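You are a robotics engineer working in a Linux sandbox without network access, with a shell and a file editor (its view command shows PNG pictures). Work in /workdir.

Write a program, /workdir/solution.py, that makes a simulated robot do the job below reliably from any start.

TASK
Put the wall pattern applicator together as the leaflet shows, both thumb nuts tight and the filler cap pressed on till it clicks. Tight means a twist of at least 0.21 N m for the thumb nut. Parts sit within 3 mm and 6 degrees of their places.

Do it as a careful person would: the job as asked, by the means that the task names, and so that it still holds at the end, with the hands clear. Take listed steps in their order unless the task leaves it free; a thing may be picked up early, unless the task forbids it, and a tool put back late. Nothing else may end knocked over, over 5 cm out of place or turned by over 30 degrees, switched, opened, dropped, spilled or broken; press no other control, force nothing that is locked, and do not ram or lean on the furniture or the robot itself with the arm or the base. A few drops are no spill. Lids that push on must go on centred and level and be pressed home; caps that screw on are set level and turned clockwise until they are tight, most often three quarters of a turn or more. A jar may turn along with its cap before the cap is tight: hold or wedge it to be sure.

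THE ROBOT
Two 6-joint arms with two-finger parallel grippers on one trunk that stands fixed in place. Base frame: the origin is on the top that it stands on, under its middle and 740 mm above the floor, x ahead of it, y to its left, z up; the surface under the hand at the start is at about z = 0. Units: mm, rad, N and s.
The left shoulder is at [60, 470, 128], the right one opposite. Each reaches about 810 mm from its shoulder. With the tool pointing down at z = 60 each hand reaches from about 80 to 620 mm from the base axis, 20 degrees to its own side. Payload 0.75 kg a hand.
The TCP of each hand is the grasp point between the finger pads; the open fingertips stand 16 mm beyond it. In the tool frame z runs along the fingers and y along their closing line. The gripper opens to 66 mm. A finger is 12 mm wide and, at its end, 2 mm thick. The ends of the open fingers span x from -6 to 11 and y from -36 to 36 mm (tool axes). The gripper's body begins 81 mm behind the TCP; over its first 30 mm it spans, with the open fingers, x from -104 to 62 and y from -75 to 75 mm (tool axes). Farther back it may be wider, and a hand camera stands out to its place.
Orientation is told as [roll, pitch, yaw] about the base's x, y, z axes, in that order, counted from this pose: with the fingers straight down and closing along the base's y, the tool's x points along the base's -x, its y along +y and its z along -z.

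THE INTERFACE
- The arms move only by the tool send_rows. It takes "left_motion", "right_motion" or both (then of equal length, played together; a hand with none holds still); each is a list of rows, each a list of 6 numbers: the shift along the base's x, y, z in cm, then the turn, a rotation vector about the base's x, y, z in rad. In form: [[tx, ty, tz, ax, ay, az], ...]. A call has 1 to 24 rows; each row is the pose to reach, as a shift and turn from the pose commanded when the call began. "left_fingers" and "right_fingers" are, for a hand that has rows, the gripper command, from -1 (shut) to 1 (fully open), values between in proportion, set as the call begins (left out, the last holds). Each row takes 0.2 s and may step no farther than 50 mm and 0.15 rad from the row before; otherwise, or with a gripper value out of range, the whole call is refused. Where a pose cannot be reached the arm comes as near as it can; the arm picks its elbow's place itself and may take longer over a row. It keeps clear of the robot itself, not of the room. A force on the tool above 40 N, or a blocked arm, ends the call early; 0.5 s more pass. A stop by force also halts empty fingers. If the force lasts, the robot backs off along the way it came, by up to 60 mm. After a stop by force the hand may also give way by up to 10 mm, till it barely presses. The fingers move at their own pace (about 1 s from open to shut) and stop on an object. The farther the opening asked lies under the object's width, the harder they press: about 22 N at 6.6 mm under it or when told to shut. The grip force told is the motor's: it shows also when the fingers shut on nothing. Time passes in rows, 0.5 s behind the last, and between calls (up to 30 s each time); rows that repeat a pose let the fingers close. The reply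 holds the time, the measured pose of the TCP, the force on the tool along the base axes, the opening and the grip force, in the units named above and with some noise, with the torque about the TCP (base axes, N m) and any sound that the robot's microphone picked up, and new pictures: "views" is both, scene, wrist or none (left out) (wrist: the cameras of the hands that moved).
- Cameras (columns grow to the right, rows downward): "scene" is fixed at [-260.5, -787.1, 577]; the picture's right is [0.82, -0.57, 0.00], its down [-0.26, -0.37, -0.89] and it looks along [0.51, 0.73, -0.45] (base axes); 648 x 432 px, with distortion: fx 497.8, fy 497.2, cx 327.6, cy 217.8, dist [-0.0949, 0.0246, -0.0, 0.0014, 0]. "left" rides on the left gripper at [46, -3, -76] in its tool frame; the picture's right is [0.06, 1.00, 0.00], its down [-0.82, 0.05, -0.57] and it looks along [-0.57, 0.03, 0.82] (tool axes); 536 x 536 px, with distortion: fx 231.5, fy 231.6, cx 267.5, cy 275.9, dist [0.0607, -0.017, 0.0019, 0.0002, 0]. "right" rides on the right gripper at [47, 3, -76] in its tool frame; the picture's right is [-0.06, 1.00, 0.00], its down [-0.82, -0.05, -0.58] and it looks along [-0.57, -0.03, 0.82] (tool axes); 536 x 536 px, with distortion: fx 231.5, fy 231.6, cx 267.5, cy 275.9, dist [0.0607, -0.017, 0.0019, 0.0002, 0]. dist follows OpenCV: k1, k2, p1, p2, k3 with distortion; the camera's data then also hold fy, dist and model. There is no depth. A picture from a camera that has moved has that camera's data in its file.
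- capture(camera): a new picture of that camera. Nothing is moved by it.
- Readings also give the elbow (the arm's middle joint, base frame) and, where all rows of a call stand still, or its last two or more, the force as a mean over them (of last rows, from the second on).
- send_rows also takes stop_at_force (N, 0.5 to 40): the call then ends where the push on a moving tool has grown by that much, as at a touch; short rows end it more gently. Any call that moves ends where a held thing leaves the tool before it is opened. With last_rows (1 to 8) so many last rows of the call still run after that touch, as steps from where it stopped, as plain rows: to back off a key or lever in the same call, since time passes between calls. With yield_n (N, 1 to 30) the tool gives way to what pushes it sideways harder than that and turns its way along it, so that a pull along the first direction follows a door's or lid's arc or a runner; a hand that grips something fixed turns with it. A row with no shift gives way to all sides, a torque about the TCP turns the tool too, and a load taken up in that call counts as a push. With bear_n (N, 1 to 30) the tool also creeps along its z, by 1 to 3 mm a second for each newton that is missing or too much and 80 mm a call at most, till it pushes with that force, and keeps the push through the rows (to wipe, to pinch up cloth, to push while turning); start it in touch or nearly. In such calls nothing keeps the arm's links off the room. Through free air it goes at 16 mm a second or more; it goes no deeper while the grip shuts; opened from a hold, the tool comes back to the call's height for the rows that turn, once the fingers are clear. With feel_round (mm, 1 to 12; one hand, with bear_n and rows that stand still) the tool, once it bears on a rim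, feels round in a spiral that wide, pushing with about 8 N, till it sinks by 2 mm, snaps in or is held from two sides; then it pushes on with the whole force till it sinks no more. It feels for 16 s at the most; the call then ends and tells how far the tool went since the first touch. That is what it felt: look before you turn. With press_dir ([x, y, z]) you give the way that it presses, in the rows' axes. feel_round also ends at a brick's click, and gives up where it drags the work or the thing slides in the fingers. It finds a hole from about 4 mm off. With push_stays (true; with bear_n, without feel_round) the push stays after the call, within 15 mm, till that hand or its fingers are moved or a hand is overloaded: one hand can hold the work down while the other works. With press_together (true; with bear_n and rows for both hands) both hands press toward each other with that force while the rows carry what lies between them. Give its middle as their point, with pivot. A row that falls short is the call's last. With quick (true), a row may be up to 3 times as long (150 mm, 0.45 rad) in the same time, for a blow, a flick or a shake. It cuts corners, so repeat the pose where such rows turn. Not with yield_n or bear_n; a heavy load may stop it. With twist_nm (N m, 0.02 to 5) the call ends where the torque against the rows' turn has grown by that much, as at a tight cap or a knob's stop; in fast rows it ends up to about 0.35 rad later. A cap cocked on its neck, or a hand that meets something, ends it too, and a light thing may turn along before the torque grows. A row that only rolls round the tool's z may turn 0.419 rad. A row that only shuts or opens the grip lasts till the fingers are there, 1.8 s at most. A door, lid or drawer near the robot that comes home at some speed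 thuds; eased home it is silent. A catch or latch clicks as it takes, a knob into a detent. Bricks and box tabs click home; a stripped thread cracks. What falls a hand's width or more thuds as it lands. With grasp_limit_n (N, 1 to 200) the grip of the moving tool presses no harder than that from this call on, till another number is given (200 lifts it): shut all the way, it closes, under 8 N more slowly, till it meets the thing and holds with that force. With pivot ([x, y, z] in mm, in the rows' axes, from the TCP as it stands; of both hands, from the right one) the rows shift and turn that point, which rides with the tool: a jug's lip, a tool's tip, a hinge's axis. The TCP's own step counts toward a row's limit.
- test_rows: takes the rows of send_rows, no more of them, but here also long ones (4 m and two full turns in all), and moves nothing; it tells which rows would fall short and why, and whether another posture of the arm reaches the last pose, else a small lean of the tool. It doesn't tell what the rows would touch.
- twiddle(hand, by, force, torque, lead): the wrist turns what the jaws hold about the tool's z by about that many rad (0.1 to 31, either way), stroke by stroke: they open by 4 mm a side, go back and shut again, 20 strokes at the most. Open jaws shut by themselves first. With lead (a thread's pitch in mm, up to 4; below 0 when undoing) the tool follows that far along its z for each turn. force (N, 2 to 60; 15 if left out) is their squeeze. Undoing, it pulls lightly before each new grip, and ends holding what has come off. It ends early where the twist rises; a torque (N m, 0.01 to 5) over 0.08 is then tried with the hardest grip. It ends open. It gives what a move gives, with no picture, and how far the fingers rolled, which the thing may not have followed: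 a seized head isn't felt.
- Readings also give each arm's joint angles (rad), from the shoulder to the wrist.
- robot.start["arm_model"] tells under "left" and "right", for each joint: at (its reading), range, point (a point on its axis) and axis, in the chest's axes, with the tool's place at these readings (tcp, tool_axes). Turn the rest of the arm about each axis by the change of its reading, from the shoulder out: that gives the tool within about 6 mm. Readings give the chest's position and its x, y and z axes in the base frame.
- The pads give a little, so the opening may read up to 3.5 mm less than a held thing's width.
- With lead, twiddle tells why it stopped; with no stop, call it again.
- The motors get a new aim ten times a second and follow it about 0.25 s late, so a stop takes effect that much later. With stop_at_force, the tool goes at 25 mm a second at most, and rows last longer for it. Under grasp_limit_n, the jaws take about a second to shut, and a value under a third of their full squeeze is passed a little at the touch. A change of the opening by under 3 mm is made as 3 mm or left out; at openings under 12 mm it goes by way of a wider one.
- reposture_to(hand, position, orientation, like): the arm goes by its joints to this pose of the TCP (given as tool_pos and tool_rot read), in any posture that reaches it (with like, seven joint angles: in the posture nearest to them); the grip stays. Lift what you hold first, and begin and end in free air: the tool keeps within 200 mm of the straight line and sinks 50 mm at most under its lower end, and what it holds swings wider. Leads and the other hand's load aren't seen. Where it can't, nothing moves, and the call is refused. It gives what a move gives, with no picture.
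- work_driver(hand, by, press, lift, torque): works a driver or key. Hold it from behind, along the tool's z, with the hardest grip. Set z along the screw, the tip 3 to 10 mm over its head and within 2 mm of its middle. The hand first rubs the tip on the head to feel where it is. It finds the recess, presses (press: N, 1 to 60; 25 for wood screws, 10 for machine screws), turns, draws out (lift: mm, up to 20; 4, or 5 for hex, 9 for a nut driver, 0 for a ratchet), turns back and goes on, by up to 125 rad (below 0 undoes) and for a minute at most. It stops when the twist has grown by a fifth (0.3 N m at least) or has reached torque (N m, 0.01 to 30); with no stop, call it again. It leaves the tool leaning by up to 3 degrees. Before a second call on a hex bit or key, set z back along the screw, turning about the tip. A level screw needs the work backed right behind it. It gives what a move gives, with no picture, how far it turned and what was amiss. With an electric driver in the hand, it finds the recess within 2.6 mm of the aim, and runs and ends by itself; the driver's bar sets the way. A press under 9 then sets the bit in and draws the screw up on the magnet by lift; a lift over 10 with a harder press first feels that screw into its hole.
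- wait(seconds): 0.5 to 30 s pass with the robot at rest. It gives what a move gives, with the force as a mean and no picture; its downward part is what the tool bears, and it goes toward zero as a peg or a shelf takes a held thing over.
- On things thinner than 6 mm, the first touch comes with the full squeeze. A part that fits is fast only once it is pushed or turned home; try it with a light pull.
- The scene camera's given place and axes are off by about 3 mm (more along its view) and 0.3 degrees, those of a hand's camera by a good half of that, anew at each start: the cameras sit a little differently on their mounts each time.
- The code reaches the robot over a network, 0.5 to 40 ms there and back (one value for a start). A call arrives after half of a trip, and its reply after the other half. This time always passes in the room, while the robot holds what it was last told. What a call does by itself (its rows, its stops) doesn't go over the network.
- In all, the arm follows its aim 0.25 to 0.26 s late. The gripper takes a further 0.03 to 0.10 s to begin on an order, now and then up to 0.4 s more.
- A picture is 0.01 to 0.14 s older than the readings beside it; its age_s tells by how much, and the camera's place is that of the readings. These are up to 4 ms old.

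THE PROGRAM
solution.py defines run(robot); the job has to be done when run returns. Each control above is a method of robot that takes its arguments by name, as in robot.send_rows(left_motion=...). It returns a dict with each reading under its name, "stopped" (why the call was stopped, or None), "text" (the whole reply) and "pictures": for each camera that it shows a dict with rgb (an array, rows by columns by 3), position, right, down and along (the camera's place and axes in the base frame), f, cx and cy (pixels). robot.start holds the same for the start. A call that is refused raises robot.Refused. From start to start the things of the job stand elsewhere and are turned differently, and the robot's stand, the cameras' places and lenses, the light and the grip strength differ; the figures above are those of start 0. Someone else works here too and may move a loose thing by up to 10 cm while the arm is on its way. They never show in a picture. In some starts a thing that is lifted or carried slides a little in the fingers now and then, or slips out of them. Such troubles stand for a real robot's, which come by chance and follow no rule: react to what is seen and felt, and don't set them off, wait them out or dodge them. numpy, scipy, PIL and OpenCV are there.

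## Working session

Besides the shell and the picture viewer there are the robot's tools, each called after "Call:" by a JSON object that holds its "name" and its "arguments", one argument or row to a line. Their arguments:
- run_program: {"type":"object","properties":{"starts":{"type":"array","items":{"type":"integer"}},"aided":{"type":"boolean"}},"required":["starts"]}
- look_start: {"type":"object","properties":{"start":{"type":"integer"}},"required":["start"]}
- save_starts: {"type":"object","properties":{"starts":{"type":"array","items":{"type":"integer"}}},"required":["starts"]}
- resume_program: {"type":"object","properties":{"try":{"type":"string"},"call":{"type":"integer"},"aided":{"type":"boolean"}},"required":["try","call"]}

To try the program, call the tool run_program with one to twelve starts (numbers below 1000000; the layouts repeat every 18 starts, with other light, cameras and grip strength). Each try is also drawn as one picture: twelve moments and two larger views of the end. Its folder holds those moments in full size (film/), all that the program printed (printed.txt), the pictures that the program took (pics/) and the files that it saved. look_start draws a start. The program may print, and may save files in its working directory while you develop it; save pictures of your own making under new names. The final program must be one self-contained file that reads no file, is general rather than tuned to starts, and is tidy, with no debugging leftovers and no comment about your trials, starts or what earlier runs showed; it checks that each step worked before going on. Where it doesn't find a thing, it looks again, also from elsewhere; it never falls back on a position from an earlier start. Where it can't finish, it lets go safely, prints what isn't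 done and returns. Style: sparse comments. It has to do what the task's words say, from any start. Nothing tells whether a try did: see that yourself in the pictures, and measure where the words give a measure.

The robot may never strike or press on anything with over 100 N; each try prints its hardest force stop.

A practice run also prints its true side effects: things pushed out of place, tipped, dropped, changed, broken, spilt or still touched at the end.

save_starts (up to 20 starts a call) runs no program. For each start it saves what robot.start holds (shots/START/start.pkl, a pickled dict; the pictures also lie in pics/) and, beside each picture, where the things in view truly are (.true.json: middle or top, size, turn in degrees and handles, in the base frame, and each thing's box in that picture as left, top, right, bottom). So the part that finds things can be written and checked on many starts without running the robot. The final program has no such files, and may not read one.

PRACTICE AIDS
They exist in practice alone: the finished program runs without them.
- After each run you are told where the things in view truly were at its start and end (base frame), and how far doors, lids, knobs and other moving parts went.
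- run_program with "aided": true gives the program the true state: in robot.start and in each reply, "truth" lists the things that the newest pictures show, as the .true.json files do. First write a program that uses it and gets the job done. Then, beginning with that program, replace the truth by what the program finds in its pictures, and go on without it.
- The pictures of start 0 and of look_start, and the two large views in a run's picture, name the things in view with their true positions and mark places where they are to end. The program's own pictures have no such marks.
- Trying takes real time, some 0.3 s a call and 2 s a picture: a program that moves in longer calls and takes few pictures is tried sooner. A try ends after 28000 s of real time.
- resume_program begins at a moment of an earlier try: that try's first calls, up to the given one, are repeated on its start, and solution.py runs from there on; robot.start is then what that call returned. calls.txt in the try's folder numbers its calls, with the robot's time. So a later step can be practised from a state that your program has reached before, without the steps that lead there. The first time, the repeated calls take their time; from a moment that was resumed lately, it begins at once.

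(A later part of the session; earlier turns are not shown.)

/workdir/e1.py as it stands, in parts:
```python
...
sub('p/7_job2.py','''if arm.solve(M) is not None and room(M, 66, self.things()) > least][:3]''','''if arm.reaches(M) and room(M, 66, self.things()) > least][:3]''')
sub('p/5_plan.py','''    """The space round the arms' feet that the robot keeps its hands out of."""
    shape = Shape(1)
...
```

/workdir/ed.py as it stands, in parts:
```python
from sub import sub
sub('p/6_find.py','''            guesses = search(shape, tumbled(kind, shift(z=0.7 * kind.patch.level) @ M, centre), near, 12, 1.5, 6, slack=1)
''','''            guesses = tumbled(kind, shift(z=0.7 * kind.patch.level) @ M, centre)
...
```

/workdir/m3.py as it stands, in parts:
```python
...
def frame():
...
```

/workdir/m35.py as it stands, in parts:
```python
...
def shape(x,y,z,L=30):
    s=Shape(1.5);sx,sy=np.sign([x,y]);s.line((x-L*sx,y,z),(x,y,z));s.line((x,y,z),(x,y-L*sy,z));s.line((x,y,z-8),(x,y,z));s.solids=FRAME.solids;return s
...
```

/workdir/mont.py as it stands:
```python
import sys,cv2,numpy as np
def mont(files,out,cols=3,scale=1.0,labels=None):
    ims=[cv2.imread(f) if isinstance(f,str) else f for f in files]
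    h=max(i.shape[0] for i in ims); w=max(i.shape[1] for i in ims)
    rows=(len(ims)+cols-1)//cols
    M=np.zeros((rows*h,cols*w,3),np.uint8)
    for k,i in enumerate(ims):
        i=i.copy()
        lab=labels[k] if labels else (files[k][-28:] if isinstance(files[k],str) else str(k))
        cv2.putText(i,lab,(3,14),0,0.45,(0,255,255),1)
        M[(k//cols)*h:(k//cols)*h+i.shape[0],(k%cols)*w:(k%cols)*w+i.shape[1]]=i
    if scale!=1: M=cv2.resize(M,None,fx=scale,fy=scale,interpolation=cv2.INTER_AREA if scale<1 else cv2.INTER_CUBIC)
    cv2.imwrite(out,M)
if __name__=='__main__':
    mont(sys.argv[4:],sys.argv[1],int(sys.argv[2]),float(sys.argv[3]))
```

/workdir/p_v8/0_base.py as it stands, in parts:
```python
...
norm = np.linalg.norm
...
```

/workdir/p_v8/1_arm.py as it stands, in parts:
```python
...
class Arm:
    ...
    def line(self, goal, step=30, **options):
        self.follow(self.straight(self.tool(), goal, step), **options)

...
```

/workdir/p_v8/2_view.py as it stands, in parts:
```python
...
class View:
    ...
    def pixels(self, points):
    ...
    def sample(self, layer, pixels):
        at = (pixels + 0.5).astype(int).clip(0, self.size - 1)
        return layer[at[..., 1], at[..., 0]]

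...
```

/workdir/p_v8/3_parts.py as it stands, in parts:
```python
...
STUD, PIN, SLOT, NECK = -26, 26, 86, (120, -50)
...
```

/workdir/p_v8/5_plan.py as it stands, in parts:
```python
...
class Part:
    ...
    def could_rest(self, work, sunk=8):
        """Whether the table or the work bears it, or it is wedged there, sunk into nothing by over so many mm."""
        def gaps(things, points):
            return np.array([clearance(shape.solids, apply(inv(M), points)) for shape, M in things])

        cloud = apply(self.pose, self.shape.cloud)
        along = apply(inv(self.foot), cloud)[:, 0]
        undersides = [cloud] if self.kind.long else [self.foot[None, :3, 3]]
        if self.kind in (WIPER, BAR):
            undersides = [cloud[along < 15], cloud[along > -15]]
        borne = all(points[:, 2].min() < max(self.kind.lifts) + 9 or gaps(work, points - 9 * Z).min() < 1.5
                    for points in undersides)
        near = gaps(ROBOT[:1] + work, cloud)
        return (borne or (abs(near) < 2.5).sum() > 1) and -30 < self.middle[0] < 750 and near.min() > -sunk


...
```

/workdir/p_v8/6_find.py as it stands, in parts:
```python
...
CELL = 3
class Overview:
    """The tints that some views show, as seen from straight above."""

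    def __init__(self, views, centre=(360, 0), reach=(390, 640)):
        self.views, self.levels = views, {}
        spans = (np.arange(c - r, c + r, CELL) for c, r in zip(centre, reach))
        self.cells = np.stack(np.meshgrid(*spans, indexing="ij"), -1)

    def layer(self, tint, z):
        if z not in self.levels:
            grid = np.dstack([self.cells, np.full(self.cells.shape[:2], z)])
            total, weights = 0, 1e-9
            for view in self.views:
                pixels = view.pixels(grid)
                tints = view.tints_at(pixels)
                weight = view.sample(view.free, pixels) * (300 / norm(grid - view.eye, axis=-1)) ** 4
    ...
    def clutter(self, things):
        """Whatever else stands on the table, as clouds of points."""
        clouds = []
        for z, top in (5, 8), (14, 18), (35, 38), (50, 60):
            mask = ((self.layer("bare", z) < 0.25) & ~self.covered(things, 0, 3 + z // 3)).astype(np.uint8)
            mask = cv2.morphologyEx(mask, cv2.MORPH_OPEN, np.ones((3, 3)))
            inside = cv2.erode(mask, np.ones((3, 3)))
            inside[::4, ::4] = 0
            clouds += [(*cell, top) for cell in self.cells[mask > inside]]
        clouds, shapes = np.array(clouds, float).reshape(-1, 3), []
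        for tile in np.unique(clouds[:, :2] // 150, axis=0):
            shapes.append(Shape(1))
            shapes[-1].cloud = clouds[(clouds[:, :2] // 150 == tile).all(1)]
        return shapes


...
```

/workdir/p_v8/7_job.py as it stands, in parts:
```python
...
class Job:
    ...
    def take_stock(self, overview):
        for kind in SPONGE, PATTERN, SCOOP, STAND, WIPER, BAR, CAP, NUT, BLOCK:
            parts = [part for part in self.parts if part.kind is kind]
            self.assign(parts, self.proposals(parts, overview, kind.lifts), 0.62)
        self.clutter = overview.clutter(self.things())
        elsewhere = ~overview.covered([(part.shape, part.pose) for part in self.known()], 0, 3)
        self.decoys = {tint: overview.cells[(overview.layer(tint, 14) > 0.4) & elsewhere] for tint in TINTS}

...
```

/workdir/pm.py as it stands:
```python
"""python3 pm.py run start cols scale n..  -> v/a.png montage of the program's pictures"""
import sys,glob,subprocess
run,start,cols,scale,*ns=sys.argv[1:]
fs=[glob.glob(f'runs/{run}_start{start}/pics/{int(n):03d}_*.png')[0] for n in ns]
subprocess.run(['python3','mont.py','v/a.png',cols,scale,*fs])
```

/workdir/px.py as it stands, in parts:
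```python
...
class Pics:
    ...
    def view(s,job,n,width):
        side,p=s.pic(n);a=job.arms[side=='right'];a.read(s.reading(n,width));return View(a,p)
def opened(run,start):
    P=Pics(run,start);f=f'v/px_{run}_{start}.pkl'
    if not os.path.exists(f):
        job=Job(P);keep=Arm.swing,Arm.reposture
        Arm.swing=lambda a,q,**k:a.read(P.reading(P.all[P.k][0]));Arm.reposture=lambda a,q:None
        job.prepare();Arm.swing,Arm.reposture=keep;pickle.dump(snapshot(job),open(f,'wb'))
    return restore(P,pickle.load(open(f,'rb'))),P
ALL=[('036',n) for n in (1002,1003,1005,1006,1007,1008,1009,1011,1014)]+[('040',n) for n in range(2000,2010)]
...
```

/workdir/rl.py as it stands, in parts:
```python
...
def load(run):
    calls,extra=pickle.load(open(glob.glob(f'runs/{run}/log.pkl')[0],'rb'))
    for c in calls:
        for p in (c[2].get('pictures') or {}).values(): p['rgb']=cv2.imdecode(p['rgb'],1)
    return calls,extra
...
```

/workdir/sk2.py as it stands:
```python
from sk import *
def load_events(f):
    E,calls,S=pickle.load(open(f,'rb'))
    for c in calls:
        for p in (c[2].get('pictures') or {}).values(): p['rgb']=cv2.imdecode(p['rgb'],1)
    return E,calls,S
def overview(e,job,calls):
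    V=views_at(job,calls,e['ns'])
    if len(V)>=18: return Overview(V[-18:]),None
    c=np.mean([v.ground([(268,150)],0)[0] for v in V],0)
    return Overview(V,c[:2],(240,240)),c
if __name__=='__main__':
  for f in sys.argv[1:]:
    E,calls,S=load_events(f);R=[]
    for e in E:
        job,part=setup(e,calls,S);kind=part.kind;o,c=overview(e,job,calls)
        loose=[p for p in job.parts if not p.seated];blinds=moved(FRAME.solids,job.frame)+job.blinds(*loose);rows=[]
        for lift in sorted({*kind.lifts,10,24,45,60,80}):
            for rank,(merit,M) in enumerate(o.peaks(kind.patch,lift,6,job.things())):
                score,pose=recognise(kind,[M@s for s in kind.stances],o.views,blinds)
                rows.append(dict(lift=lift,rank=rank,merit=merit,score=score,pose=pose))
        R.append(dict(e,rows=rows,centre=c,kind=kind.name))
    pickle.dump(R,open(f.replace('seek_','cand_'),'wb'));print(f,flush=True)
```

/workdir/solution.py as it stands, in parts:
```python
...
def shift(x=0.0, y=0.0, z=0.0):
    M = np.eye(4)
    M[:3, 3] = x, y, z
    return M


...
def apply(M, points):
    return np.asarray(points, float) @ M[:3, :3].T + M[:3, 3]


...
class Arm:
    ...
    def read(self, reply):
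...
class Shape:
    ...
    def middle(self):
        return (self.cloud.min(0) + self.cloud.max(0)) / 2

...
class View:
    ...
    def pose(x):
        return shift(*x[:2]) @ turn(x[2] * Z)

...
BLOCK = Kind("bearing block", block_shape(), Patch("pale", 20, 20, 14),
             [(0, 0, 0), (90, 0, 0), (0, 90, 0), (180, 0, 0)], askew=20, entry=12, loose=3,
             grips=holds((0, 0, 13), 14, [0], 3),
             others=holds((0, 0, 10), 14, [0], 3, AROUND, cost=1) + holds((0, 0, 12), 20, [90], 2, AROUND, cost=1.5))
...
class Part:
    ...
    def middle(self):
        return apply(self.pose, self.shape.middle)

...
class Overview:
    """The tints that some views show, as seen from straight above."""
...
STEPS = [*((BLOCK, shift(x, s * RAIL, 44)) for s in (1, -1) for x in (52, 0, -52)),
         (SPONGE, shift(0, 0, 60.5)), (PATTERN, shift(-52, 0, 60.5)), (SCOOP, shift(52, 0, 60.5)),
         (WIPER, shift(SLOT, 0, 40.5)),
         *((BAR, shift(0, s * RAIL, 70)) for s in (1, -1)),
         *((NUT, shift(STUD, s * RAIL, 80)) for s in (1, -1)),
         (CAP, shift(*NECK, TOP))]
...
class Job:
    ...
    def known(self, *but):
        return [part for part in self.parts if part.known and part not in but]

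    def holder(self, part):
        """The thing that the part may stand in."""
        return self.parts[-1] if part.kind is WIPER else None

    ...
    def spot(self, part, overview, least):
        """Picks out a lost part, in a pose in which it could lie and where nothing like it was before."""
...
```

```bash
cd /workdir && cat rp.py | head -60; cat build.py; cat > z1.py <<'E'
from px import *
import sys
ims=[]
for start in map(int,sys.argv[1:]):
    run='045' if start<5010 else '046'
    job,P=opened(run,start)
    V=[P.view(job,n,66) for n,_ in P.all[:18]]
    xs=np.arange(-300,900,3);ys=np.arange(-900,900,3)
    g=np.stack(np.meshgrid(xs,ys,[0.],indexing='ij'),-1)[:,:,0]
    tot=0;w=1e-9
    for v in V:
        p=v.pixels(g);k=v.sample(v.free,p)*(300/norm(g-v.eye,axis=-1))**8
        tot=tot+v.sample(v.rgb,p)*k[...,None];w=w+k
    im=(tot/w[...,None]).astype('u1')[:,:,::-1].copy()
    for x in (-200,-100,-30,750):
        cv2.line(im,(0,(x+300)//3),(600,(x+300)//3),(0,0,255),1)
    ims.append(im[::-1,::-1])
cv2.imwrite('v/a.png',np.vstack([np.hstack(ims[i:i+2]) for i in range(0,len(ims),2)]))
E
time python3 z1.py 5015 5014 5013 5002 2>&1 | tail -5
```

```text
from rl import *
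import src,time,os
exec(open('dev0.py').read(),src.__dict__)
from src import *
class Replay:
    """replays a log; motion calls are matched loosely: jump to the reading before the next capture"""
    Refused=KeyError
    def __init__(s,calls): s.calls=calls[:1];s.all=calls;s.start=calls[0][2];s.n=0
    def nextcap(s): return next((n for n in range(s.n+1,len(s.all)) if s.all[n][0]=='capture'),len(s.all))
    def send_rows(s,**kw):
        side='left' if 'left_motion' in kw else 'right';n=s.nextcap()
        return [c for c in s.all[:n] if c[0]!='capture'][-1][2]
    def capture(s,**kw):
        s.n=s.nextcap();s.calls=s.all[:s.n+1];assert s.all[s.n][1]==kw;return s.all[s.n][2]
def views_at(job,calls,ns):
    A={a.side:a for a in job.arms};V=[]
    for n in ns:
        a=A[calls[n][1]['camera']];a.read([c for c in calls[:n] if c[0]!='capture'][-1][2]);V.append(View(a,calls[n][2]['pictures'][a.side]))
    return V
def job_at(run,step):
    calls,(LOG,S)=load(run);r=Replay(calls);r.start=calls[S[step]['call']][2];return restore(r,S[step]),calls,LOG
import sys,glob
s=''.join(open(f).read() for f in sorted(glob.glob('p/*.py')))
open('src.py','w').write(s)
for f in sys.argv[1:]: s+=open(f).read()
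open('solution.py','w').write(s)
compile(s,'solution.py','exec')
real	2m33.273s
user	2m30.979s
sys	0m1.114s
```

View /workdir/v/a.png

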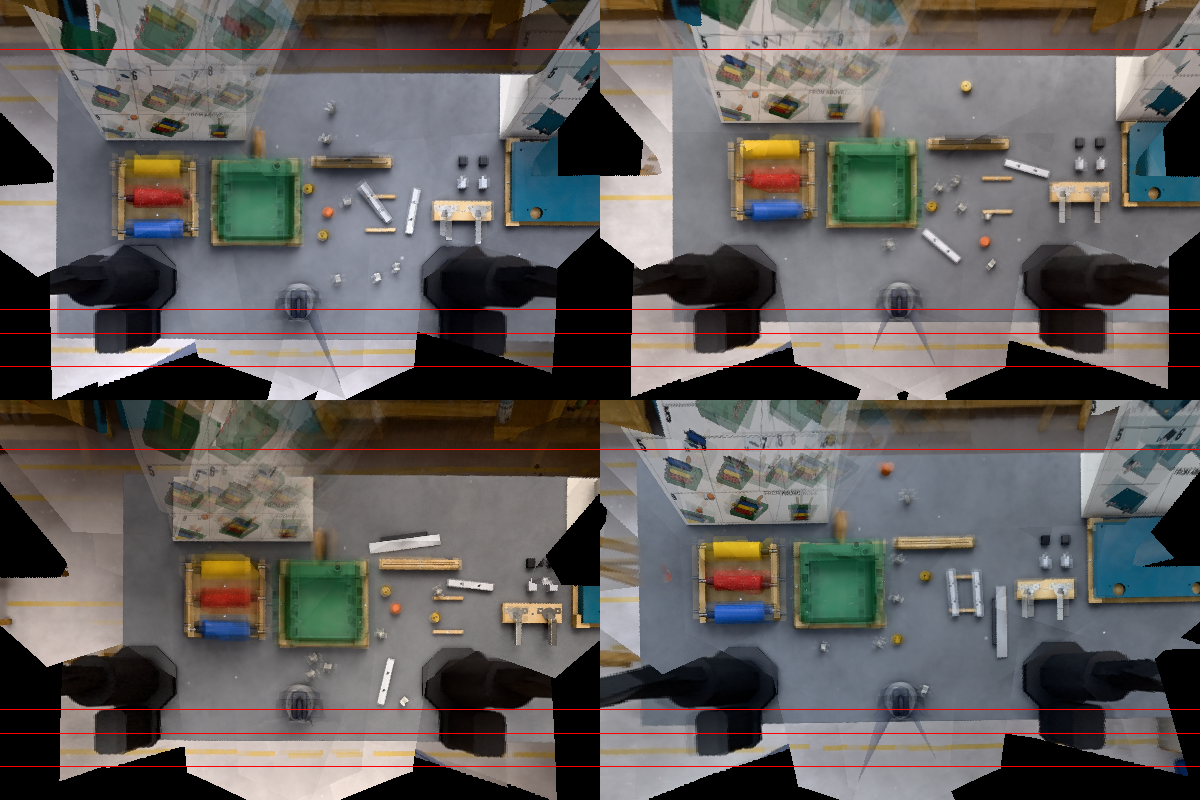

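```bash
cd /workdir; sed -n 14,23p solution.py; sed -n 76,88p solution.py; sed -n 826,856p solution.py; cat ev.py; cat > z2.py <<'E'
from px import *
job,P=opened('046',5015)
bl=[p for p in job.parts if p.kind is BLOCK]
print([p.middle.round() for p in bl])
lost=min(bl,key=lambda p:norm(p.middle[:2]-[100,-294]))
for p,(k,seat) in zip([p for p in bl if p is not lost],STEPS): p.pose=job.frame@seat;p.seated=p.known=True
lost.known=False;lost.last=shift(z=40)@lost.pose
keep=Job.assign
def assign(s,missing,found,least):
    print('   ',least,[(round(m,2),tuple(apply(M,BLOCK.shape.middle).astype(int).tolist())) for m,M in sorted(found,key=lambda p:-p[0])[:7]]);keep(s,missing,found,least)
Job.assign=assign
ns=[n for n,_ in P.all]
def go(local,a,b,last):
    lost.known=False;lost.last=shift(*last)
    V=[P.view(job,n,66) for n in local]
    print(local);job.spot(lost,job.overview(V,last,240) if hasattr(job,'overview') else Overview(V,last[:2],(240,240)),.68);print('->',lost.known and lost.middle.round())
    if not lost.known:
        V+=[P.view(job,n,66) for n in ns if a<=n<=b];print(len(V));job.spot(lost,job.overview(V) if hasattr(job,'overview') else Overview(V),.55);print('->',lost.known and lost.middle.round())
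go([437,439,443],447,483,(100,-294,60))
go([720,723,727],732,768,(-5,-235,60))
E
time python3 z2.py 2>&1 | tail -30
```

```text
import numpy as np
from scipy.optimize import least_squares
from scipy.spatial import ConvexHull, KDTree
from scipy.spatial.transform import Rotation

X, Y, Z = np.eye(3)
DEG = math.pi / 180
norm = np.linalg.norm


DOWN = turn(math.pi * Y)


# ---------------------------------------------------------------- kinematics

SIDE = {"left": -1, "right": 1}
UPPER, FORE, HAND = math.hypot(59.5, 300), 300.0, 199.8
CRANK = math.atan2(59.5, 300)
LOW = np.array([-3.0, -1.75, 0.33, -2.9, 0.25, -2.97])
HIGH = np.array([3.0, 1.2, 3.03, 2.9, 2.15, 2.97])
STIFFNESS = np.array([43, 265, 190, 78, 37, 10.4])  # N m per rad




# ---------------------------------------------------------------- calibration

def heading(arm, point):
    x, y, _ = point - shoulder(arm.side)
    return math.atan2(y, x)


def outward(azimuth, tilt=0.0, lean=0.0, spin=0.0):
    """Tool orientation that points down, tilted away along the azimuth."""
    return turn(azimuth * Z) @ turn(-tilt * Y) @ turn(lean * X) @ turn(spin * Z) @ DOWN


def around_shoulder(arm, azimuth, radius, z, tilt=0):
    a = SIDE[arm.side] * azimuth * DEG
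    x, y, _ = shoulder(arm.side)
    return placed(outward(a, tilt * DEG), (x + radius * math.cos(a), y + radius * math.sin(a), z))


def viewpoint(arm, point, distance, tilt=0, lean=0, spin=0):
    """Joints that show the point above the fingertips, tilting farther as the reach needs it."""
    for more in range(0, 65, 5):
        R = outward(heading(arm, point), (tilt + more) * DEG, lean * DEG, spin * DEG)
        q = arm.solve(placed(R, point - R[:3, :3] @ (arm.mount[:3, 3] + distance * np.array([-0.15, 0, 0.99]))))
        if q is not None and q[2] > 0.65:
            return q
    return None


def find_mount(arm, views):
"""distinct seek events with truth -> small pickles: python3 ev.py"""
from sk2 import *
from sk4 import decoys
import glob
def all_events(pattern='*'):
    for f in sorted(glob.glob(f'v/seek_{pattern}.pkl')):
        E,calls,S=load_events(f);seen=set()
        for e in E:
            if len(e['truth'])!=1: continue
            t=e['truth'][0];key=tuple(np.round(np.array(t['centre'])/15))
            if key in seen: continue
            seen.add(key);job,part=setup(e,calls,S)
            if not any(len(v) for v in job.decoys.values()): job.decoys=decoys(e['run'])
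            V=views_at(job,calls,e['ns']);c=np.mean([v.ground([(268,150)],0)[0] for v in V[:3]],0);part.last=shift(*c)
            yield e,t,job,part,V,c
[array([476., -86.,  13.]), array([  98., -292.,   13.]), array([  68., -237.,   13.]), array([  64., -115.,   13.]), array([ 291., -145.,   13.]), array([ 566., -100.,   13.])]
[437, 439, 443]
    0.82 [(np.float64(0.66), (205, -330, 7)), (np.float64(0.64), (-43, -229, 9)), (np.float64(0.59), (198, -324, 16)), (np.float64(0.59), (-36, -228, 23)), (np.float64(0.51), (-19, -228, 57)), (np.float64(0.44), (233, -258, 33)), (np.float64(0.43), (-29, -228, 36))]
    0.68 [(np.float64(0.66), (205, -330, 7)), (np.float64(0.64), (-43, -229, 9)), (np.float64(0.59), (198, -324, 16)), (np.float64(0.59), (-36, -228, 23)), (np.float64(0.51), (-19, -228, 57)), (np.float64(0.44), (233, -258, 33)), (np.float64(0.43), (-29, -228, 36))]
-> False
21
    0.82 [(np.float64(0.5), (-39, -230, 19)), (np.float64(0.46), (-41, -229, 13)), (np.float64(0.37), (343, -491, 10)), (np.float64(0.36), (343, -544, 10)), (np.float64(0.36), (343, -544, 9)), (np.float64(0.31), (186, -511, 52)), (np.float64(0.29), (185, -450, 12))]
    0.55 [(np.float64(0.63), (315, 28, 71)), (np.float64(0.5), (-39, -230, 19)), (np.float64(0.46), (-41, -229, 13)), (np.float64(0.37), (343, -491, 10)), (np.float64(0.36), (343, -544, 10)), (np.float64(0.36), (343, -544, 9)), (np.float64(0.31), (186, -511, 52))]
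-> [316.  28.  71.]
[720, 723, 727]
    0.82 [(np.float64(0.68), (-46, -281, 10)), (np.float64(0.57), (239, -337, 6)), (np.float64(0.46), (-43, -282, 19)), (np.float64(0.44), (167, -206, 12)), (np.float64(0.41), (198, -326, 9)), (np.float64(0.34), (177, -420, 93)), (np.float64(0.33), (170, -286, 12))]
    0.68 [(np.float64(0.68), (-46, -281, 10)), (np.float64(0.57), (239, -337, 6)), (np.float64(0.46), (-43, -282, 19)), (np.float64(0.44), (167, -206, 12)), (np.float64(0.41), (198, -326, 9)), (np.float64(0.34), (177, -420, 93)), (np.float64(0.33), (170, -286, 12))]
-> False
21
    0.82 [(np.float64(0.42), (264, 28, 73)), (np.float64(0.34), (343, -544, 9)), (np.float64(0.34), (343, -544, 9)), (np.float64(0.3), (191, -444, 10)), (np.float64(0.29), (343, -491, 10)), (np.float64(0.2), (191, -535, 10)), (np.float64(0.17), (109, 644, 34))]
    0.55 [(np.float64(0.67), (318, 24, 74)), (np.float64(0.51), (315, 239, 70)), (np.float64(0.42), (264, 28, 73)), (np.float64(0.41), (264, 236, 62)), (np.float64(0.34), (343, -544, 9)), (np.float64(0.34), (343, -544, 9)), (np.float64(0.3), (191, -444, 10))]
-> [318.  25.  75.]
real	1m1.915s
user	1m1.791s
sys	0m0.148s
```

```bash
cd /workdir && grep -n "Overview(" p/*.py *.py | grep -v "^src.py\|^solution.py\|^final_v" | cut -c1-170 | head -40; sed -n 1,30p p/3_parts.py; cat final.py; grep -n "capture" runs/046_start5015/calls.txt | sed -n 78,92p
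```

```text
p/7_job.py:108:        self.take_stock(Overview(survey + closer))
p/7_job.py:163:            above = overview if kind.long else Overview(overview.views, apply(self.frame, 26 * X)[:2], (160, 160))
p/7_job.py:191:                self.spot(part, Overview(views, point[:2], (240, 240)), 0.68)
p/7_job.py:196:            self.spot(part, Overview(views), 0.55 - 0.03 * self.daring)
m22.py:8:job.identify([part],Overview(V[:3],part.middle[:2],(240,240)),(20,45,60,85));print(src.TXT,time.time()-t)
m22.py:14:ov=Overview(V[:3],part.middle[:2],(240,240));blinds=moved(FRAME.solids,job.frame)
m28.py:6:    job,views,T=get(run);ov=Overview(views);bl=moved(FRAME.solids,job.frame)
sk2.py:9:    if len(V)>=18: return Overview(V[-18:]),None
sk2.py:11:    return Overview(V,c[:2],(240,240)),c
sk4.py:7:        o=Overview(views_at(job,calls,[n for n in first if n<=n0]));free=~o.covered(job.work(),0,3)
sk4.py:22:        job.spot(part,Overview(V[:3] if len(V)<18 else V[:-18] or V,c[:2],(240,240)),.68);g=''
sk4.py:23:        if not part.known and len(V)>=18: job.spot(part,Overview(V),.55);g='G'
stk.py:8:    job.parts=[Part(k) for k,_ in STEPS]+[Part(STAND)];job.clutter=[];src.TXT.clear();job.take_stock(Overview(V))
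t5.py:10:    o=Overview(V,st.pose[:2,3],(140,140))
w7.py:7:    ov=Overview(V,part.last[:2,3],(240,240))
w8.py:7:    ov=Overview(V,part.last[:2,3],(100,100));best=None
w9.py:6:t=time.time();job.spot(part,Overview(V,part.last[:2,3],(240,240)),.68);print(src.TXT,time.time()-t)
w9.py:8:t=time.time();job.spot(part,Overview(V2),.55);print(src.TXT,time.time()-t)
x11.py:4:    if part.kind is PATTERN: job.spot(part,Overview(V[:3],c[:2],(240,240)),.68);P=part.pose;print(part.middle,P[2,:3])
x12.py:4:job.parts=[Part(k) for k,_ in STEPS]+[Part(STAND)];job.clutter=[];o=Overview(V)
x6.py:10:    above=Overview(V,apply(job.frame,(26,0,0))[:2],(160,160))
x7.py:14:    o=Overview(W,c[:2],(240,240)) if k.long else Overview(W,apply(job.frame,(26,0,0))[:2],(160,160))
x8.py:9:    o=Overview(W,apply(job.frame,(26,0,0))[:2],(160,160))
x9.py:5:    job.spot(part,Overview(V[:3] if len(V)<18 else V[:-18] or V,c[:2],(240,240)),.68);g=''
x9.py:6:    if not part.known and len(V)>=18: job.spot(part,Overview(V),.55);g='G'
x9n.py:6:    job.spot(part,Overview(V[:3] if len(V)<18 else V[:-18] or V,c[:2],(240,240)),.68);g=''
x9n.py:7:    if not part.known and len(V)>=18: job.spot(part,Overview(V),.55);g='G'
x9w.py:6:    job.spot(part,Overview(V[:3] if len(V)<18 else V[:-18] or V,c[:2],(240,240)),.68);g=''
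x9w.py:7:    if not part.known and len(V)>=18: job.spot(part,Overview(V),.55);g='G'
y2.py:6:    job.spot(part,Overview(V[:3],c[:2],(240,240)),.68)
y3.py:7:    job.spot(part,Overview(V[:3],c[:2],(240,240)),.68)
y5.py:5:    T=np.array(t['centre']);o=Overview(V[:3],c[:2],(240,240));out=[]
y6.py:6:    T=np.array(t['centre']);o=Overview(V[:3],c[:2],(240,240));k=WIPER;print(pat,n,T,t['tilt'],t['yaw'])
y7.py:6:    job.spot(part,Overview(V[:3],c[:2],(240,240)),.68)
y8.py:5:    k=part.kind;job.spot(part,Overview(V[:3],c[:2],(240,240)),.68);print(job.parts[-1].middle)
z2.py:16:    print(local);job.spot(lost,job.overview(V,last,240) if hasattr(job,'overview') else Overview(V,last[:2],(240,240)),.68);print('->',lost.known and lost.middle
z2.py:18:        V+=[P.view(job,n,66) for n in ns if a<=n<=b];print(len(V));job.spot(lost,job.overview(V) if hasattr(job,'overview') else Overview(V),.55);print('->',lost


# ---------------------------------------------------------------- the kit

TOP = 56  # the frame's top above the table
RAIL = 107  # pockets and studs lie this far to each side
STUD, PIN, SLOT, NECK = -26, 26, 86, (120, -50)


def frame_shape():
    shape = Shape(4)
    for s in -1, 1:
        shape.box((-88, s * 96, 0), (140, s * 118, TOP))
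        shape.line((-88, s * 118, TOP), (140, s * 118, TOP))
        shape.line((-88, s * 96, TOP), (83, s * 96, TOP))
        shape.line((-88, s * 96, TOP), (-88, s * 118, TOP))
        for x in -88, 140:
            shape.line((x, s * 118, 28), (x, s * 118, TOP))
        for x in -52, 0, 52:
            shape.rectangle(x - 10.4, x + 10.4, s * RAIL - 7.4, s * RAIL + 7.4, TOP, 2)
        for x in SLOT - 2, SLOT + 2:
            shape.line((x, s * 96, TOP), (x, s * RAIL, TOP), 2)
        shape.line((SLOT - 2, s * RAIL, TOP), (SLOT + 2, s * RAIL, TOP), 2)
        shape.barrel((STUD, s * RAIL, TOP), 3, 34)
        shape.barrel((PIN, s * RAIL, TOP), 3, 28)
    shape.box((96, -96, 0), (140, 96, TOP))
    shape.line((96, -96, TOP), (96, 96, TOP))
    shape.line((140, -118, TOP), (140, 118, TOP))
    shape.box((-88, -96, 0), (-83, 96, 42))
    for x in -88, -83:
"""writes solution.py without the trace lines"""
import glob,ast,re,collections
s=''.join(open(f).read() for f in sorted(glob.glob('p/*.py')))
s=''.join(l for l in s.splitlines(True) if not l.lstrip().startswith('trace_log('))
assert 'trace_log' not in s and 'truth' not in s
open('solution.py','w').write(s)
T=ast.parse(s);loads=collections.Counter()
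for n in ast.walk(T):
    if isinstance(n,ast.Name) and isinstance(n.ctx,ast.Load): loads[n.id]+=1
    if isinstance(n,ast.Attribute) and isinstance(n.ctx,ast.Load): loads[n.attr]+=1
for n in ast.walk(T):
    names=[]
    if isinstance(n,(ast.FunctionDef,ast.ClassDef)): names=[n.name]
    if isinstance(n,ast.alias): names=[n.asname or n.name]
    if isinstance(n,ast.Name) and isinstance(n.ctx,ast.Store): names=[n.id]
    if isinstance(n,ast.Attribute) and isinstance(n.ctx,ast.Store): names=[n.attr]
    for x in names:
        if not loads[x] and x not in('_','__init__','run'): print('unused',x,n.lineno)
    if isinstance(n,ast.FunctionDef):
        used={m.id for m in ast.walk(n) if isinstance(m,ast.Name) and isinstance(m.ctx,ast.Load)}
        made={m.id for m in ast.walk(n) if isinstance(m,ast.Name) and isinstance(m.ctx,ast.Store)}|{a.arg for a in n.args.args}|{m.name for m in ast.walk(n) if isinstance(m,ast.ExceptHandler) and m.name}
        if made-used-{'_','self'}: print('local',n.name,made-used-{'_','self'})
for k,l in enumerate(s.splitlines(),1):
    if len(l)>120: print('long',k,len(l),l.strip()[:60])
print(len(s.splitlines()),'lines')
401:401 780.1 s capture
403:403 783.1 s capture
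405:405 786.1 s capture
407:407 788.3 s capture
409:409 790.5 s capture
411:411 792.5 s capture
413:413 794.6 s capture
415:415 796.6 s capture
417:417 798.8 s capture
420:420 803.2 s capture
422:422 806.2 s capture
424:424 809.2 s capture
426:426 811.4 s capture
428:428 813.5 s capture
430:430 815.5 s capture
```

```bash
cd /workdir && python3 - <<'E'
import re
def sub(f,a,b):
    s=open(f).read();assert s.count(a)==1,(f,a,s.count(a));open(f,'w').write(s.replace(a,b))
sub('p/3_parts.py','STUD, PIN, SLOT, NECK = -26, 26, 86, (120, -50)\n','STUD, PIN, SLOT, NECK = -26, 26, 86, (120, -50)\nTABLE = np.array([-385, 415])  # its rear and front edges, from the frame on the jig\n')
sub('p/6_find.py','''    """The tints that some views show, as seen from straight above."""

    def __init__(self, views, centre=(360, 0), reach=(390, 640)):
        self.views, self.levels = views, {}
        spans = (np.arange(c - r, c + r, CELL) for c, r in zip(centre, reach))
        self.cells = np.stack(np.meshgrid(*spans, indexing="ij"), -1)
''','''    """The tints that some views show on the table round a point, as seen from straight above."""

    def __init__(self, views, frame, centre=(360, 0), reach=640):
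        self.views, self.levels = views, {}
        xs, ys = np.arange(*frame[0, 3] + TABLE, CELL), centre[1] + np.arange(-reach, reach, CELL)
        xs = xs[abs(xs - np.clip(centre[0], xs[0], xs[-1])) < reach]
        self.cells = np.stack(np.meshgrid(xs, ys, indexing="ij"), -1)
''')
sub('p/6_find.py','''            mask = cv2.morphologyEx(mask, cv2.MORPH_OPEN, np.ones((3, 3)))
''','''            mask[:4 + z // 3] = mask[-4 - z // 2:] = 0  # there the views pass over the table's edge
            mask = cv2.morphologyEx(mask, cv2.MORPH_OPEN, np.ones((3, 3)))
''')
sub('p/5_plan.py','''        return (borne or (abs(near) < 2.5).sum() > 1) and -30 < self.middle[0] < 750 and near.min() > -sunk
''','''        return (borne or (abs(near) < 2.5).sum() > 1) and near.min() > -sunk
''')
sub('p/7_job.py','self.take_stock(Overview(survey + closer))','self.take_stock(Overview(survey + closer, self.frame))')
sub('p/7_job.py','Overview(overview.views, apply(self.frame, 26 * X)[:2], (160, 160))','Overview(overview.views, self.frame, apply(self.frame, 26 * X), 160)')
sub('p/7_job.py','Overview(views, point[:2], (240, 240))','Overview(views, self.frame, point, 240)')
sub('p/7_job.py','self.spot(part, Overview(views), 0.55','self.spot(part, Overview(views, self.frame), 0.55')
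E
python3 final.py; python3 build.py; cp final_v3.py solution.py
sed -i 's/job.overview(V,last,240) if hasattr(job,.overview.) else Overview(V,last\[:2\],(240,240))/Overview(V,job.frame,last,240)/; s/job.overview(V) if hasattr(job,.overview.) else Overview(V)/Overview(V,job.frame)/; s/(round(m,2),/(float(round(m,2)),/' z2.py
sed -i 's/Overview(V\[:3\] if len(V)<18 else V\[:-18\] or V,c\[:2\],(240,240))/Overview(V[:3] if len(V)<18 else V[:-18] or V,job.frame,c,240)/; s/Overview(V),.55/Overview(V,job.frame),.55/' x9.py x9n.py x9w.py
sed -i 's/Overview(V\[:3\],c\[:2\],(240,240))/Overview(V[:3],job.frame,c,240)/' y7.py
sed -i 's/if n<=n0\]));free/if n<=n0]),job.frame);free/' sk4.py
python3 z2.py; cat dev0.py | head -60; ls v/px_*
```

```text
2214 lines
[array([476., -86.,  13.]), array([  98., -292.,   13.]), array([  68., -237.,   13.]), array([  64., -115.,   13.]), array([ 291., -145.,   13.]), array([ 566., -100.,   13.])]
[437, 439, 443]
    0.82 [(0.99, (-43, -229, 9)), (0.6, (-36, -228, 22)), (0.6, (198, -324, 16)), (0.51, (238, -477, 7)), (0.5, (-19, -228, 58)), (0.47, (233, -258, 33)), (0.43, (-29, -228, 36))]
-> [ -44. -229.   10.]
[720, 723, 727]
    0.82 [(1.03, (-46, -281, 9)), (0.59, (240, -337, 6)), (0.52, (-43, -282, 19)), (0.48, (167, -206, 12)), (0.48, (198, -326, 9)), (0.34, (170, -290, 13)), (0.3, (-79, -361, 73))]
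-> [ -47. -281.   10.]


import pickle, traceback
np.set_printoptions(precision=2, suppress=True, linewidth=170)
class Tap:
    """records every call"""
    def __init__(s, robot):
        s.r = robot; s.start = robot.start; s.Refused = robot.Refused; s.calls = [('start', {}, s.strip(robot.start))]
    def strip(s, d):
        d = dict(d)
        if d.get('pictures'): d['pictures'] = {k: {**v, 'rgb': cv2.imencode('.png', v['rgb'])[1]} for k, v in d['pictures'].items()}
        return d
    def __getattr__(s, name):
        def f(**kw):
            r = getattr(s.r, name)(**kw); s.calls.append((name, kw, s.strip(r)))
            if (r.get('t') or 0) > LIMIT[0]: raise RuntimeError('dev time limit')
            return r
        return f
LIMIT = [2800]; LOG = []; TAP = [None]; TXT = []; SNAPS = {}
def trace_log(tag, *a):
    n = len(TAP[0].calls) - 1 if TAP[0] else 0
    if len(a) > 2 and isinstance(a[1], View):
        part, v, f = a[:3]
        LOG.append((n, tag, part.kind.name if part else 'frame', v.arm.side, v.tool, v.pose, v.width, f.pose))
        a = (part.kind.name if part else '', 'score %.2f/%d' % (f.score, f.count), *[x * [1, 1, 1, 57.3, 57.3, 57.3] for x in a[3:]])
    TXT.append(' '.join([str(n), tag] + [('%.2f' % x if isinstance(x, float) else str(x)) for x in a]))
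KINDS = {'bearing block': BLOCK, 'keeper bar': BAR, 'paint wiper': WIPER, 'thumb nut': NUT, 'filler cap': CAP, 'pattern roller': PATTERN, 'sponge roller': SPONGE, 'scoop roller': SCOOP}
def say(arm): return [l for l in arm.text.split('\n') if not l.startswith(('left_', 'right_', 'chest', 'left j', 'right j', 't:'))]
def truth_near(point):
    T = [c[2]['truth'] for c in TAP[0].calls if 'truth' in c[2]][-32:] if TAP[0] else []
    for some in T[::-1]:
        t = min(some, key=lambda t: norm(np.array(t['centre']) - point), default=None)
        if t and norm(np.array(t['centre']) - point) < 25: return '%s %s yaw %s tilt %s' % (t['name'], t['centre'], t['yaw'], t['tilt'])
def snapshot(job):
    return dict(frame=job.frame.tolist(), parts=[(None if p.pose is None else p.pose.tolist(), p.known, p.seated) for p in job.parts],
                arms=[dict(fix=a.fix.tolist(), mount=a.mount.tolist(), command=a.command.tolist(), parked=a.parked) for a in job.arms],
                clutter=[c.cloud.astype(int).tolist() for c in job.clutter], decoys={k: v.astype(int).tolist() for k, v in job.decoys.items() if k != 'bare'})
def restore(robot, S):
    job = Job.__new__(Job); job.frame = np.array(S['frame']); job.arms = []; job.letdowns = []; job.snags = []; job.goal = (None, None); job.clutter = []; job.daring = 0
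    job.parts = [Part(kind) for kind, _ in STEPS] + [Part(STAND)]
    for p, (M, known, seated) in zip(job.parts, S['parts']): p.pose, p.known, p.seated = None if M is None else np.array(M), known, seated; p.last = p.pose
    job.decoys = {k: np.array(v, float).reshape(-1, 2) for k, v in S.get('decoys', {t: [] for t in TINTS}).items()}
    for c in S['clutter']:
        if c: job.clutter.append(Shape(1)); job.clutter[-1].cloud = np.array(c, float)
    for side, A in zip(SIDE, S['arms']):
        a = Arm.__new__(Arm); a.robot, a.side, a.clicked, a.origin = robot, side, False, None; a.read(robot.start); a.checks = 2; a.sightings = []; a.load = a.hold = a.held = None
        a.fix, a.mount, a.command, a.parked = np.array(A['fix']), np.array(A['mount']), np.array(A['command']), A['parked']; job.arms.append(a)
    return job
_mount = Job.mount
def mount(job, kind, seat):
    C = TAP[0].calls; n = max(k for k, c in enumerate(C) if c[0] not in ('capture', 'test_rows')); step = next(k for k, s in enumerate(STEPS) if s[1] is seat)
    SNAPS[step] = dict(snapshot(job), call=n, step=step); trace_log('STEP', step, kind.name, 't', C[n][2]['t'])
    return _mount(job, kind, seat)
Job.mount = mount
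def logged(main):
    def run(robot):
        robot = TAP[0] = Tap(robot)
        try: main(robot)
        except Exception: trace_log('CRASH', traceback.format_exc())
        finally: open('log.txt', 'w').write('\n'.join(TXT) + '\n'); pickle.dump((robot.calls, (LOG, SNAPS)), open('log.pkl', 'wb'))
v/px_036_1002.pkl
v/px_036_1003.pkl
v/px_036_1005.pkl
v/px_036_1006.pkl
v/px_036_1007.pkl
v/px_036_1008.pkl
v/px_036_1009.pkl
v/px_036_1011.pkl
v/px_036_1014.pkl
v/px_040_2000.pkl
v/px_040_2001.pkl
v/px_040_2002.pkl
v/px_040_2003.pkl
v/px_040_2004.pkl
v/px_040_2005.pkl
v/px_040_2006.pkl
v/px_040_2007.pkl
v/px_040_2008.pkl
v/px_040_2009.pkl
v/px_045_5002.pkl
v/px_046_5013.pkl
v/px_046_5014.pkl
v/px_046_5015.pkl
```

```bash
cd /workdir; cat > z3.py <<'E'
from px import *
ALL+=[('045' if n<5010 else '046',n) for n in range(5000,5020)]
keep=Job.assign;R={}
def assign(s,missing,found,least):
    keep(s,missing,found,least);k=missing[0].kind
    rest=[(m,M) for m,M in found if not any(map(Part(k,M).meets,s.known(s.holder(missing[0]))))]
    used=[max([m for m,M in found if M is p.pose],default=0) for p in missing]
    m,M=max(rest,key=lambda p:p[0],default=(0,np.eye(4)));R[k.name]=(min(used),m,M[:2,3])
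Job.assign=assign
for run,start in ALL[::-1][int(sys.argv[1])::2]:
    f=f'v/px_{run}_{start}.pkl';old=pickle.load(open(f,'rb')) if os.path.exists(f) else None
    if old: os.rename(f,f+'.old')
    job,P=opened(run,start)
    d=max([norm(np.array(a[0])[:3,3]-min((p.pose[:3,3] for p in job.parts if p.known),key=lambda x:norm(x-np.array(a[0])[:3,3]))) for a in old['parts'] if a[1]]) if old else -1
    C=np.concatenate([c.cloud for c in job.clutter]);rear=C[(C[:,0]<60)&(abs(C[:,1])<350)&(norm(C[:,:2],axis=1)>60)]
    worst=min(R.items(),key=lambda kv:kv[1][0]-kv[1][1])
    print(start,job.frame[:2,3].round(),'known',sum(p.known for p in job.parts),'moved %.1f'%d,'rear clutter',len(rear),rear.mean(0).round() if len(rear) else '',worst[0],'%.2f %.2f'%worst[1][:2],worst[1][2].round(),flush=True)
E
(OMP_NUM_THREADS=1 python3 z3.py 0 > v/z3a.txt 2>&1 &) ; (OMP_NUM_THREADS=1 python3 z3.py 1 > v/z3b.txt 2>&1 &); sed -n 347,366p solution.py; grep -h "tight" runs/043_start4000/log.txt runs/043_start4001/log.txt | cut -c1-420; python3 pm.py 046 5012 4 0.6 486 490 504 508 523 525 527 535 546 549 567 569
```

```text
    def roll(self, angle, pace, **options):
        """Turns about the tool's axis, clockwise as seen from the wrist for a positive angle."""
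        n = max(1, math.ceil(abs(angle) / pace))
        self.send([self.command @ turn(angle * (k + 1) / n * Z) for k in range(n)], **options)

    def tighten(self, torque):
        """Twists what the fingers hold clockwise; tells whether it took that torque. The fingers end open."""
        self.read(self.robot.twiddle(hand=self.side, by=1.2, force=60, torque=torque, lead=1.0))
        self.rebase()
        return "rose to the torque" in self.text

    def spring(self, at, force):
        """The change of the joints' aims that makes this point of the tool push with that force."""
        point = apply(self.tool(), at)
        return np.array([(apply(self.tool(self.q + 1e-4 * e), at) - point) @ force * 10 for e in np.eye(6)]) / STIFFNESS

    def grip(self, opening, **options):
        self.send([self.command], opening, **options)

    def look(self):
687 tight 0.30 ['fingers rolled: 0.14', 'strokes: 2', 'stopped: the twist at the wrist rose to the torque asked for'] [-0.38  0.76  8.95] thumb nut [290.0, 187.0, 88.0] yaw 117.0 tilt 0
770 tight 0.30 ['fingers rolled: 0.506', 'strokes: 2', 'stopped: the twist at the wrist rose to the torque asked for'] [-0.51 -0.26  6.93] thumb nut [289.0, -27.0, 88.0] yaw 128.0 tilt 0
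740 tight 0.30 ['fingers rolled: 0.506', 'strokes: 2', 'stopped: the twist at the wrist rose to the torque asked for'] [0.43 1.16 6.78] thumb nut [290.0, 187.0, 88.0] yaw -42.0 tilt 0
826 tight 0.30 ['fingers rolled: 0.524', 'strokes: 2', 'stopped: the twist at the wrist rose to the torque asked for'] [-0.29 -0.86  6.62] thumb nut [289.0, -27.0, 88.0] yaw 151.0 tilt 0
```

View /workdir/v/a.png

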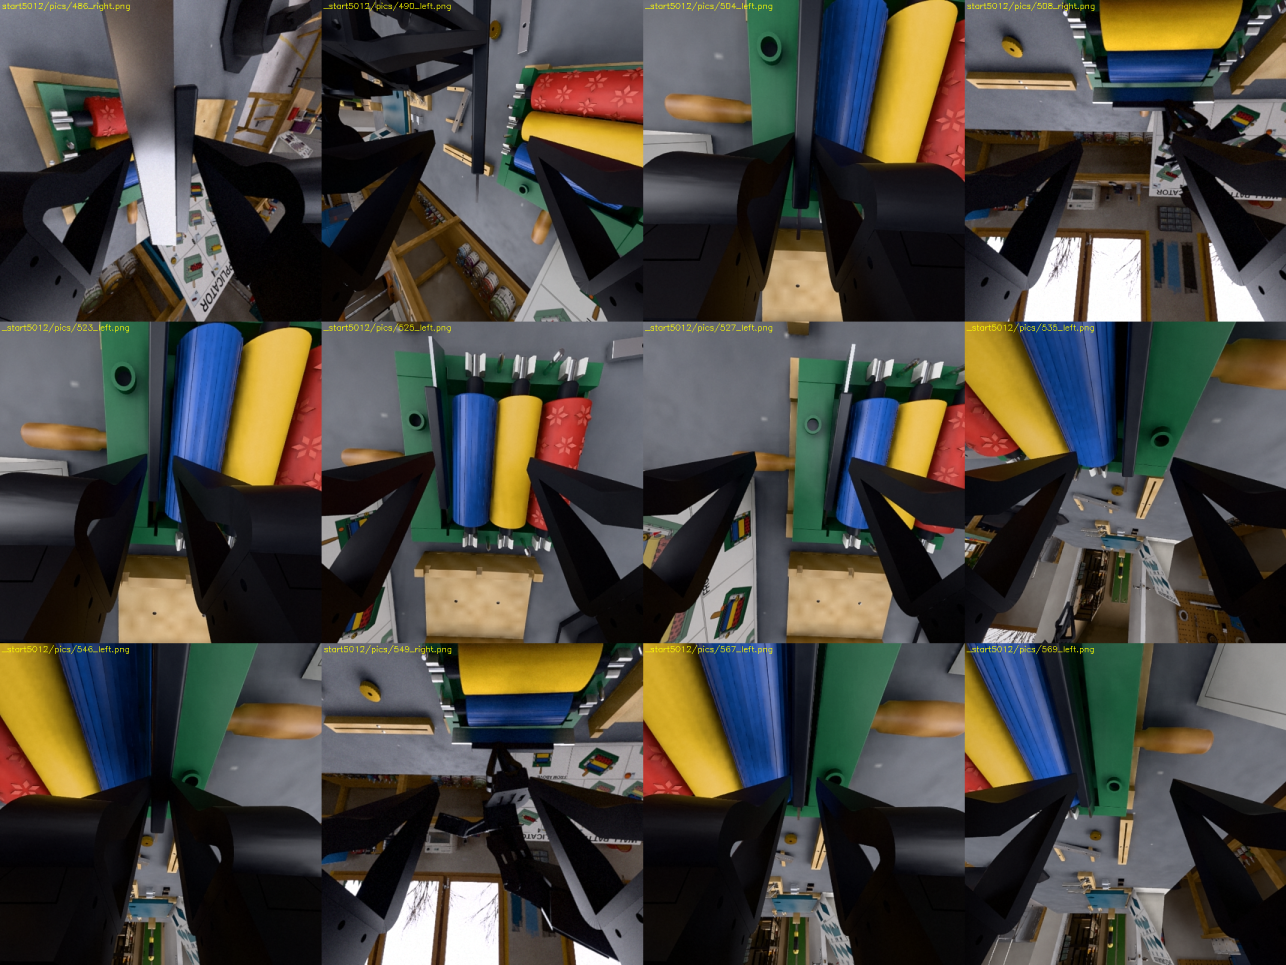

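```bash
cd /workdir && sleep 570; cat v/z3a.txt v/z3b.txt
```

```text
5019 [320.  80.] known 16 moved -1.0 rear clutter 0  bearing block 0.76 0.70 [ 413. -536.]
5017 [311.  81.] known 16 moved -1.0 rear clutter 0  wiper 0.79 0.77 [ 455. -222.]
5015 [264. 131.] known 15 moved 91.1 rear clutter 0  bearing block 0.00 0.42 [-129. -319.]
5013 [260. -71.] known 16 moved 0.1 rear clutter 0  wiper 0.82 0.67 [ 395. -373.]
5011 [265. 130.] known 16 moved -1.0 rear clutter 0  wiper 0.89 0.78 [ 400. -168.]
5009 [315.  79.] known 16 moved -1.0 rear clutter 0  bearing block 0.88 0.73 [ 407. -537.]
5007 [262.  82.] known 16 moved -1.0 rear clutter 0  bearing block 0.84 0.75 [ 361. -532.]
5005 [311.  27.] known 16 moved -1.0 rear clutter 0  wiper stand 1.04 0.90 [328. -93.]
5003 [311. -23.] known 16 moved -1.0 rear clutter 0  wiper 0.72 0.62 [-66. 304.]
5001 [321.  81.] known 16 moved -1.0 rear clutter 0  bearing block 0.85 0.69 [ 415. -535.]
2009 [264. 130.] known 16 moved 92.3 rear clutter 0  bearing block 0.79 0.72 [ 566. -101.]
2007 [260. -71.] known 16 moved 1.5 rear clutter 0  keeper bar 1.04 0.91 [-128.  242.]
2005 [266. 129.] known 16 moved 26.0 rear clutter 0  wiper 0.83 0.75 [ 401. -168.]
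2003 [316.  80.] known 16 moved 0.9 rear clutter 0  bearing block 0.86 0.70 [ 409. -535.]
2001 [262.  82.] known 16 moved 0.1 rear clutter 0  bearing block 0.82 0.69 [ 361. -533.]
1014 [263.  26.] known 16 moved 2.5 rear clutter 0  wiper 0.94 0.67 [ 397. -271.]
5018 [317.  78.] known 16 moved -1.0 rear clutter 0  bearing block 0.80 0.70 [ 405. -539.]
5016 [319.  81.] known 16 moved -1.0 rear clutter 0  bearing block 0.70 0.67 [ 396. -601.]
5014 [317.  81.] known 16 moved 0.1 rear clutter 0  bearing block 0.88 0.64 [ 411. -534.]
5012 [322.  80.] known 16 moved -1.0 rear clutter 0  bearing block 0.85 0.70 [ 411. -599.]
5010 [262.  26.] known 16 moved -1.0 rear clutter 0  wiper stand 0.67 0.63 [ 681. -638.]
5008 [308.  81.] known 16 moved -1.0 rear clutter 0  bearing block 0.89 0.63 [-78. 382.]
5006 [319. -23.] known 16 moved -1.0 rear clutter 0  bearing block 0.83 0.63 [ 385. -642.]
5004 [313.  76.] known 16 moved -1.0 rear clutter 0  bearing block 0.74 0.71 [ 400. -541.]
5002 [315. 182.] known 16 moved 0.7 rear clutter 0  bearing block 0.85 0.68 [ 421. -501.]
5000 [317.  78.] known 16 moved -1.0 rear clutter 0  bearing block 0.83 0.69 [ 382. -606.]
2008 [317.  81.] known 16 moved 0.1 rear clutter 0  bearing block 0.87 0.76 [ 412. -534.]
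2006 [321.  80.] known 16 moved 0.2 rear clutter 0  bearing block 0.93 0.77 [ 410. -538.]
2004 [263.  26.] known 16 moved 0.1 rear clutter 0  wiper stand 1.08 0.74 [282. 211.]
2002 [309.  81.] known 15 moved 92.9 rear clutter 0  wiper 0.00 0.52 [ 370. -626.]
2000 [319. -22.] known 16 moved 86.9 rear clutter 0  wiper 0.73 0.50 [-62. 212.]
1011 [262.  82.] known 16 moved 0.5 rear clutter 0  bearing block 0.93 0.70 [ 361. -533.]
```

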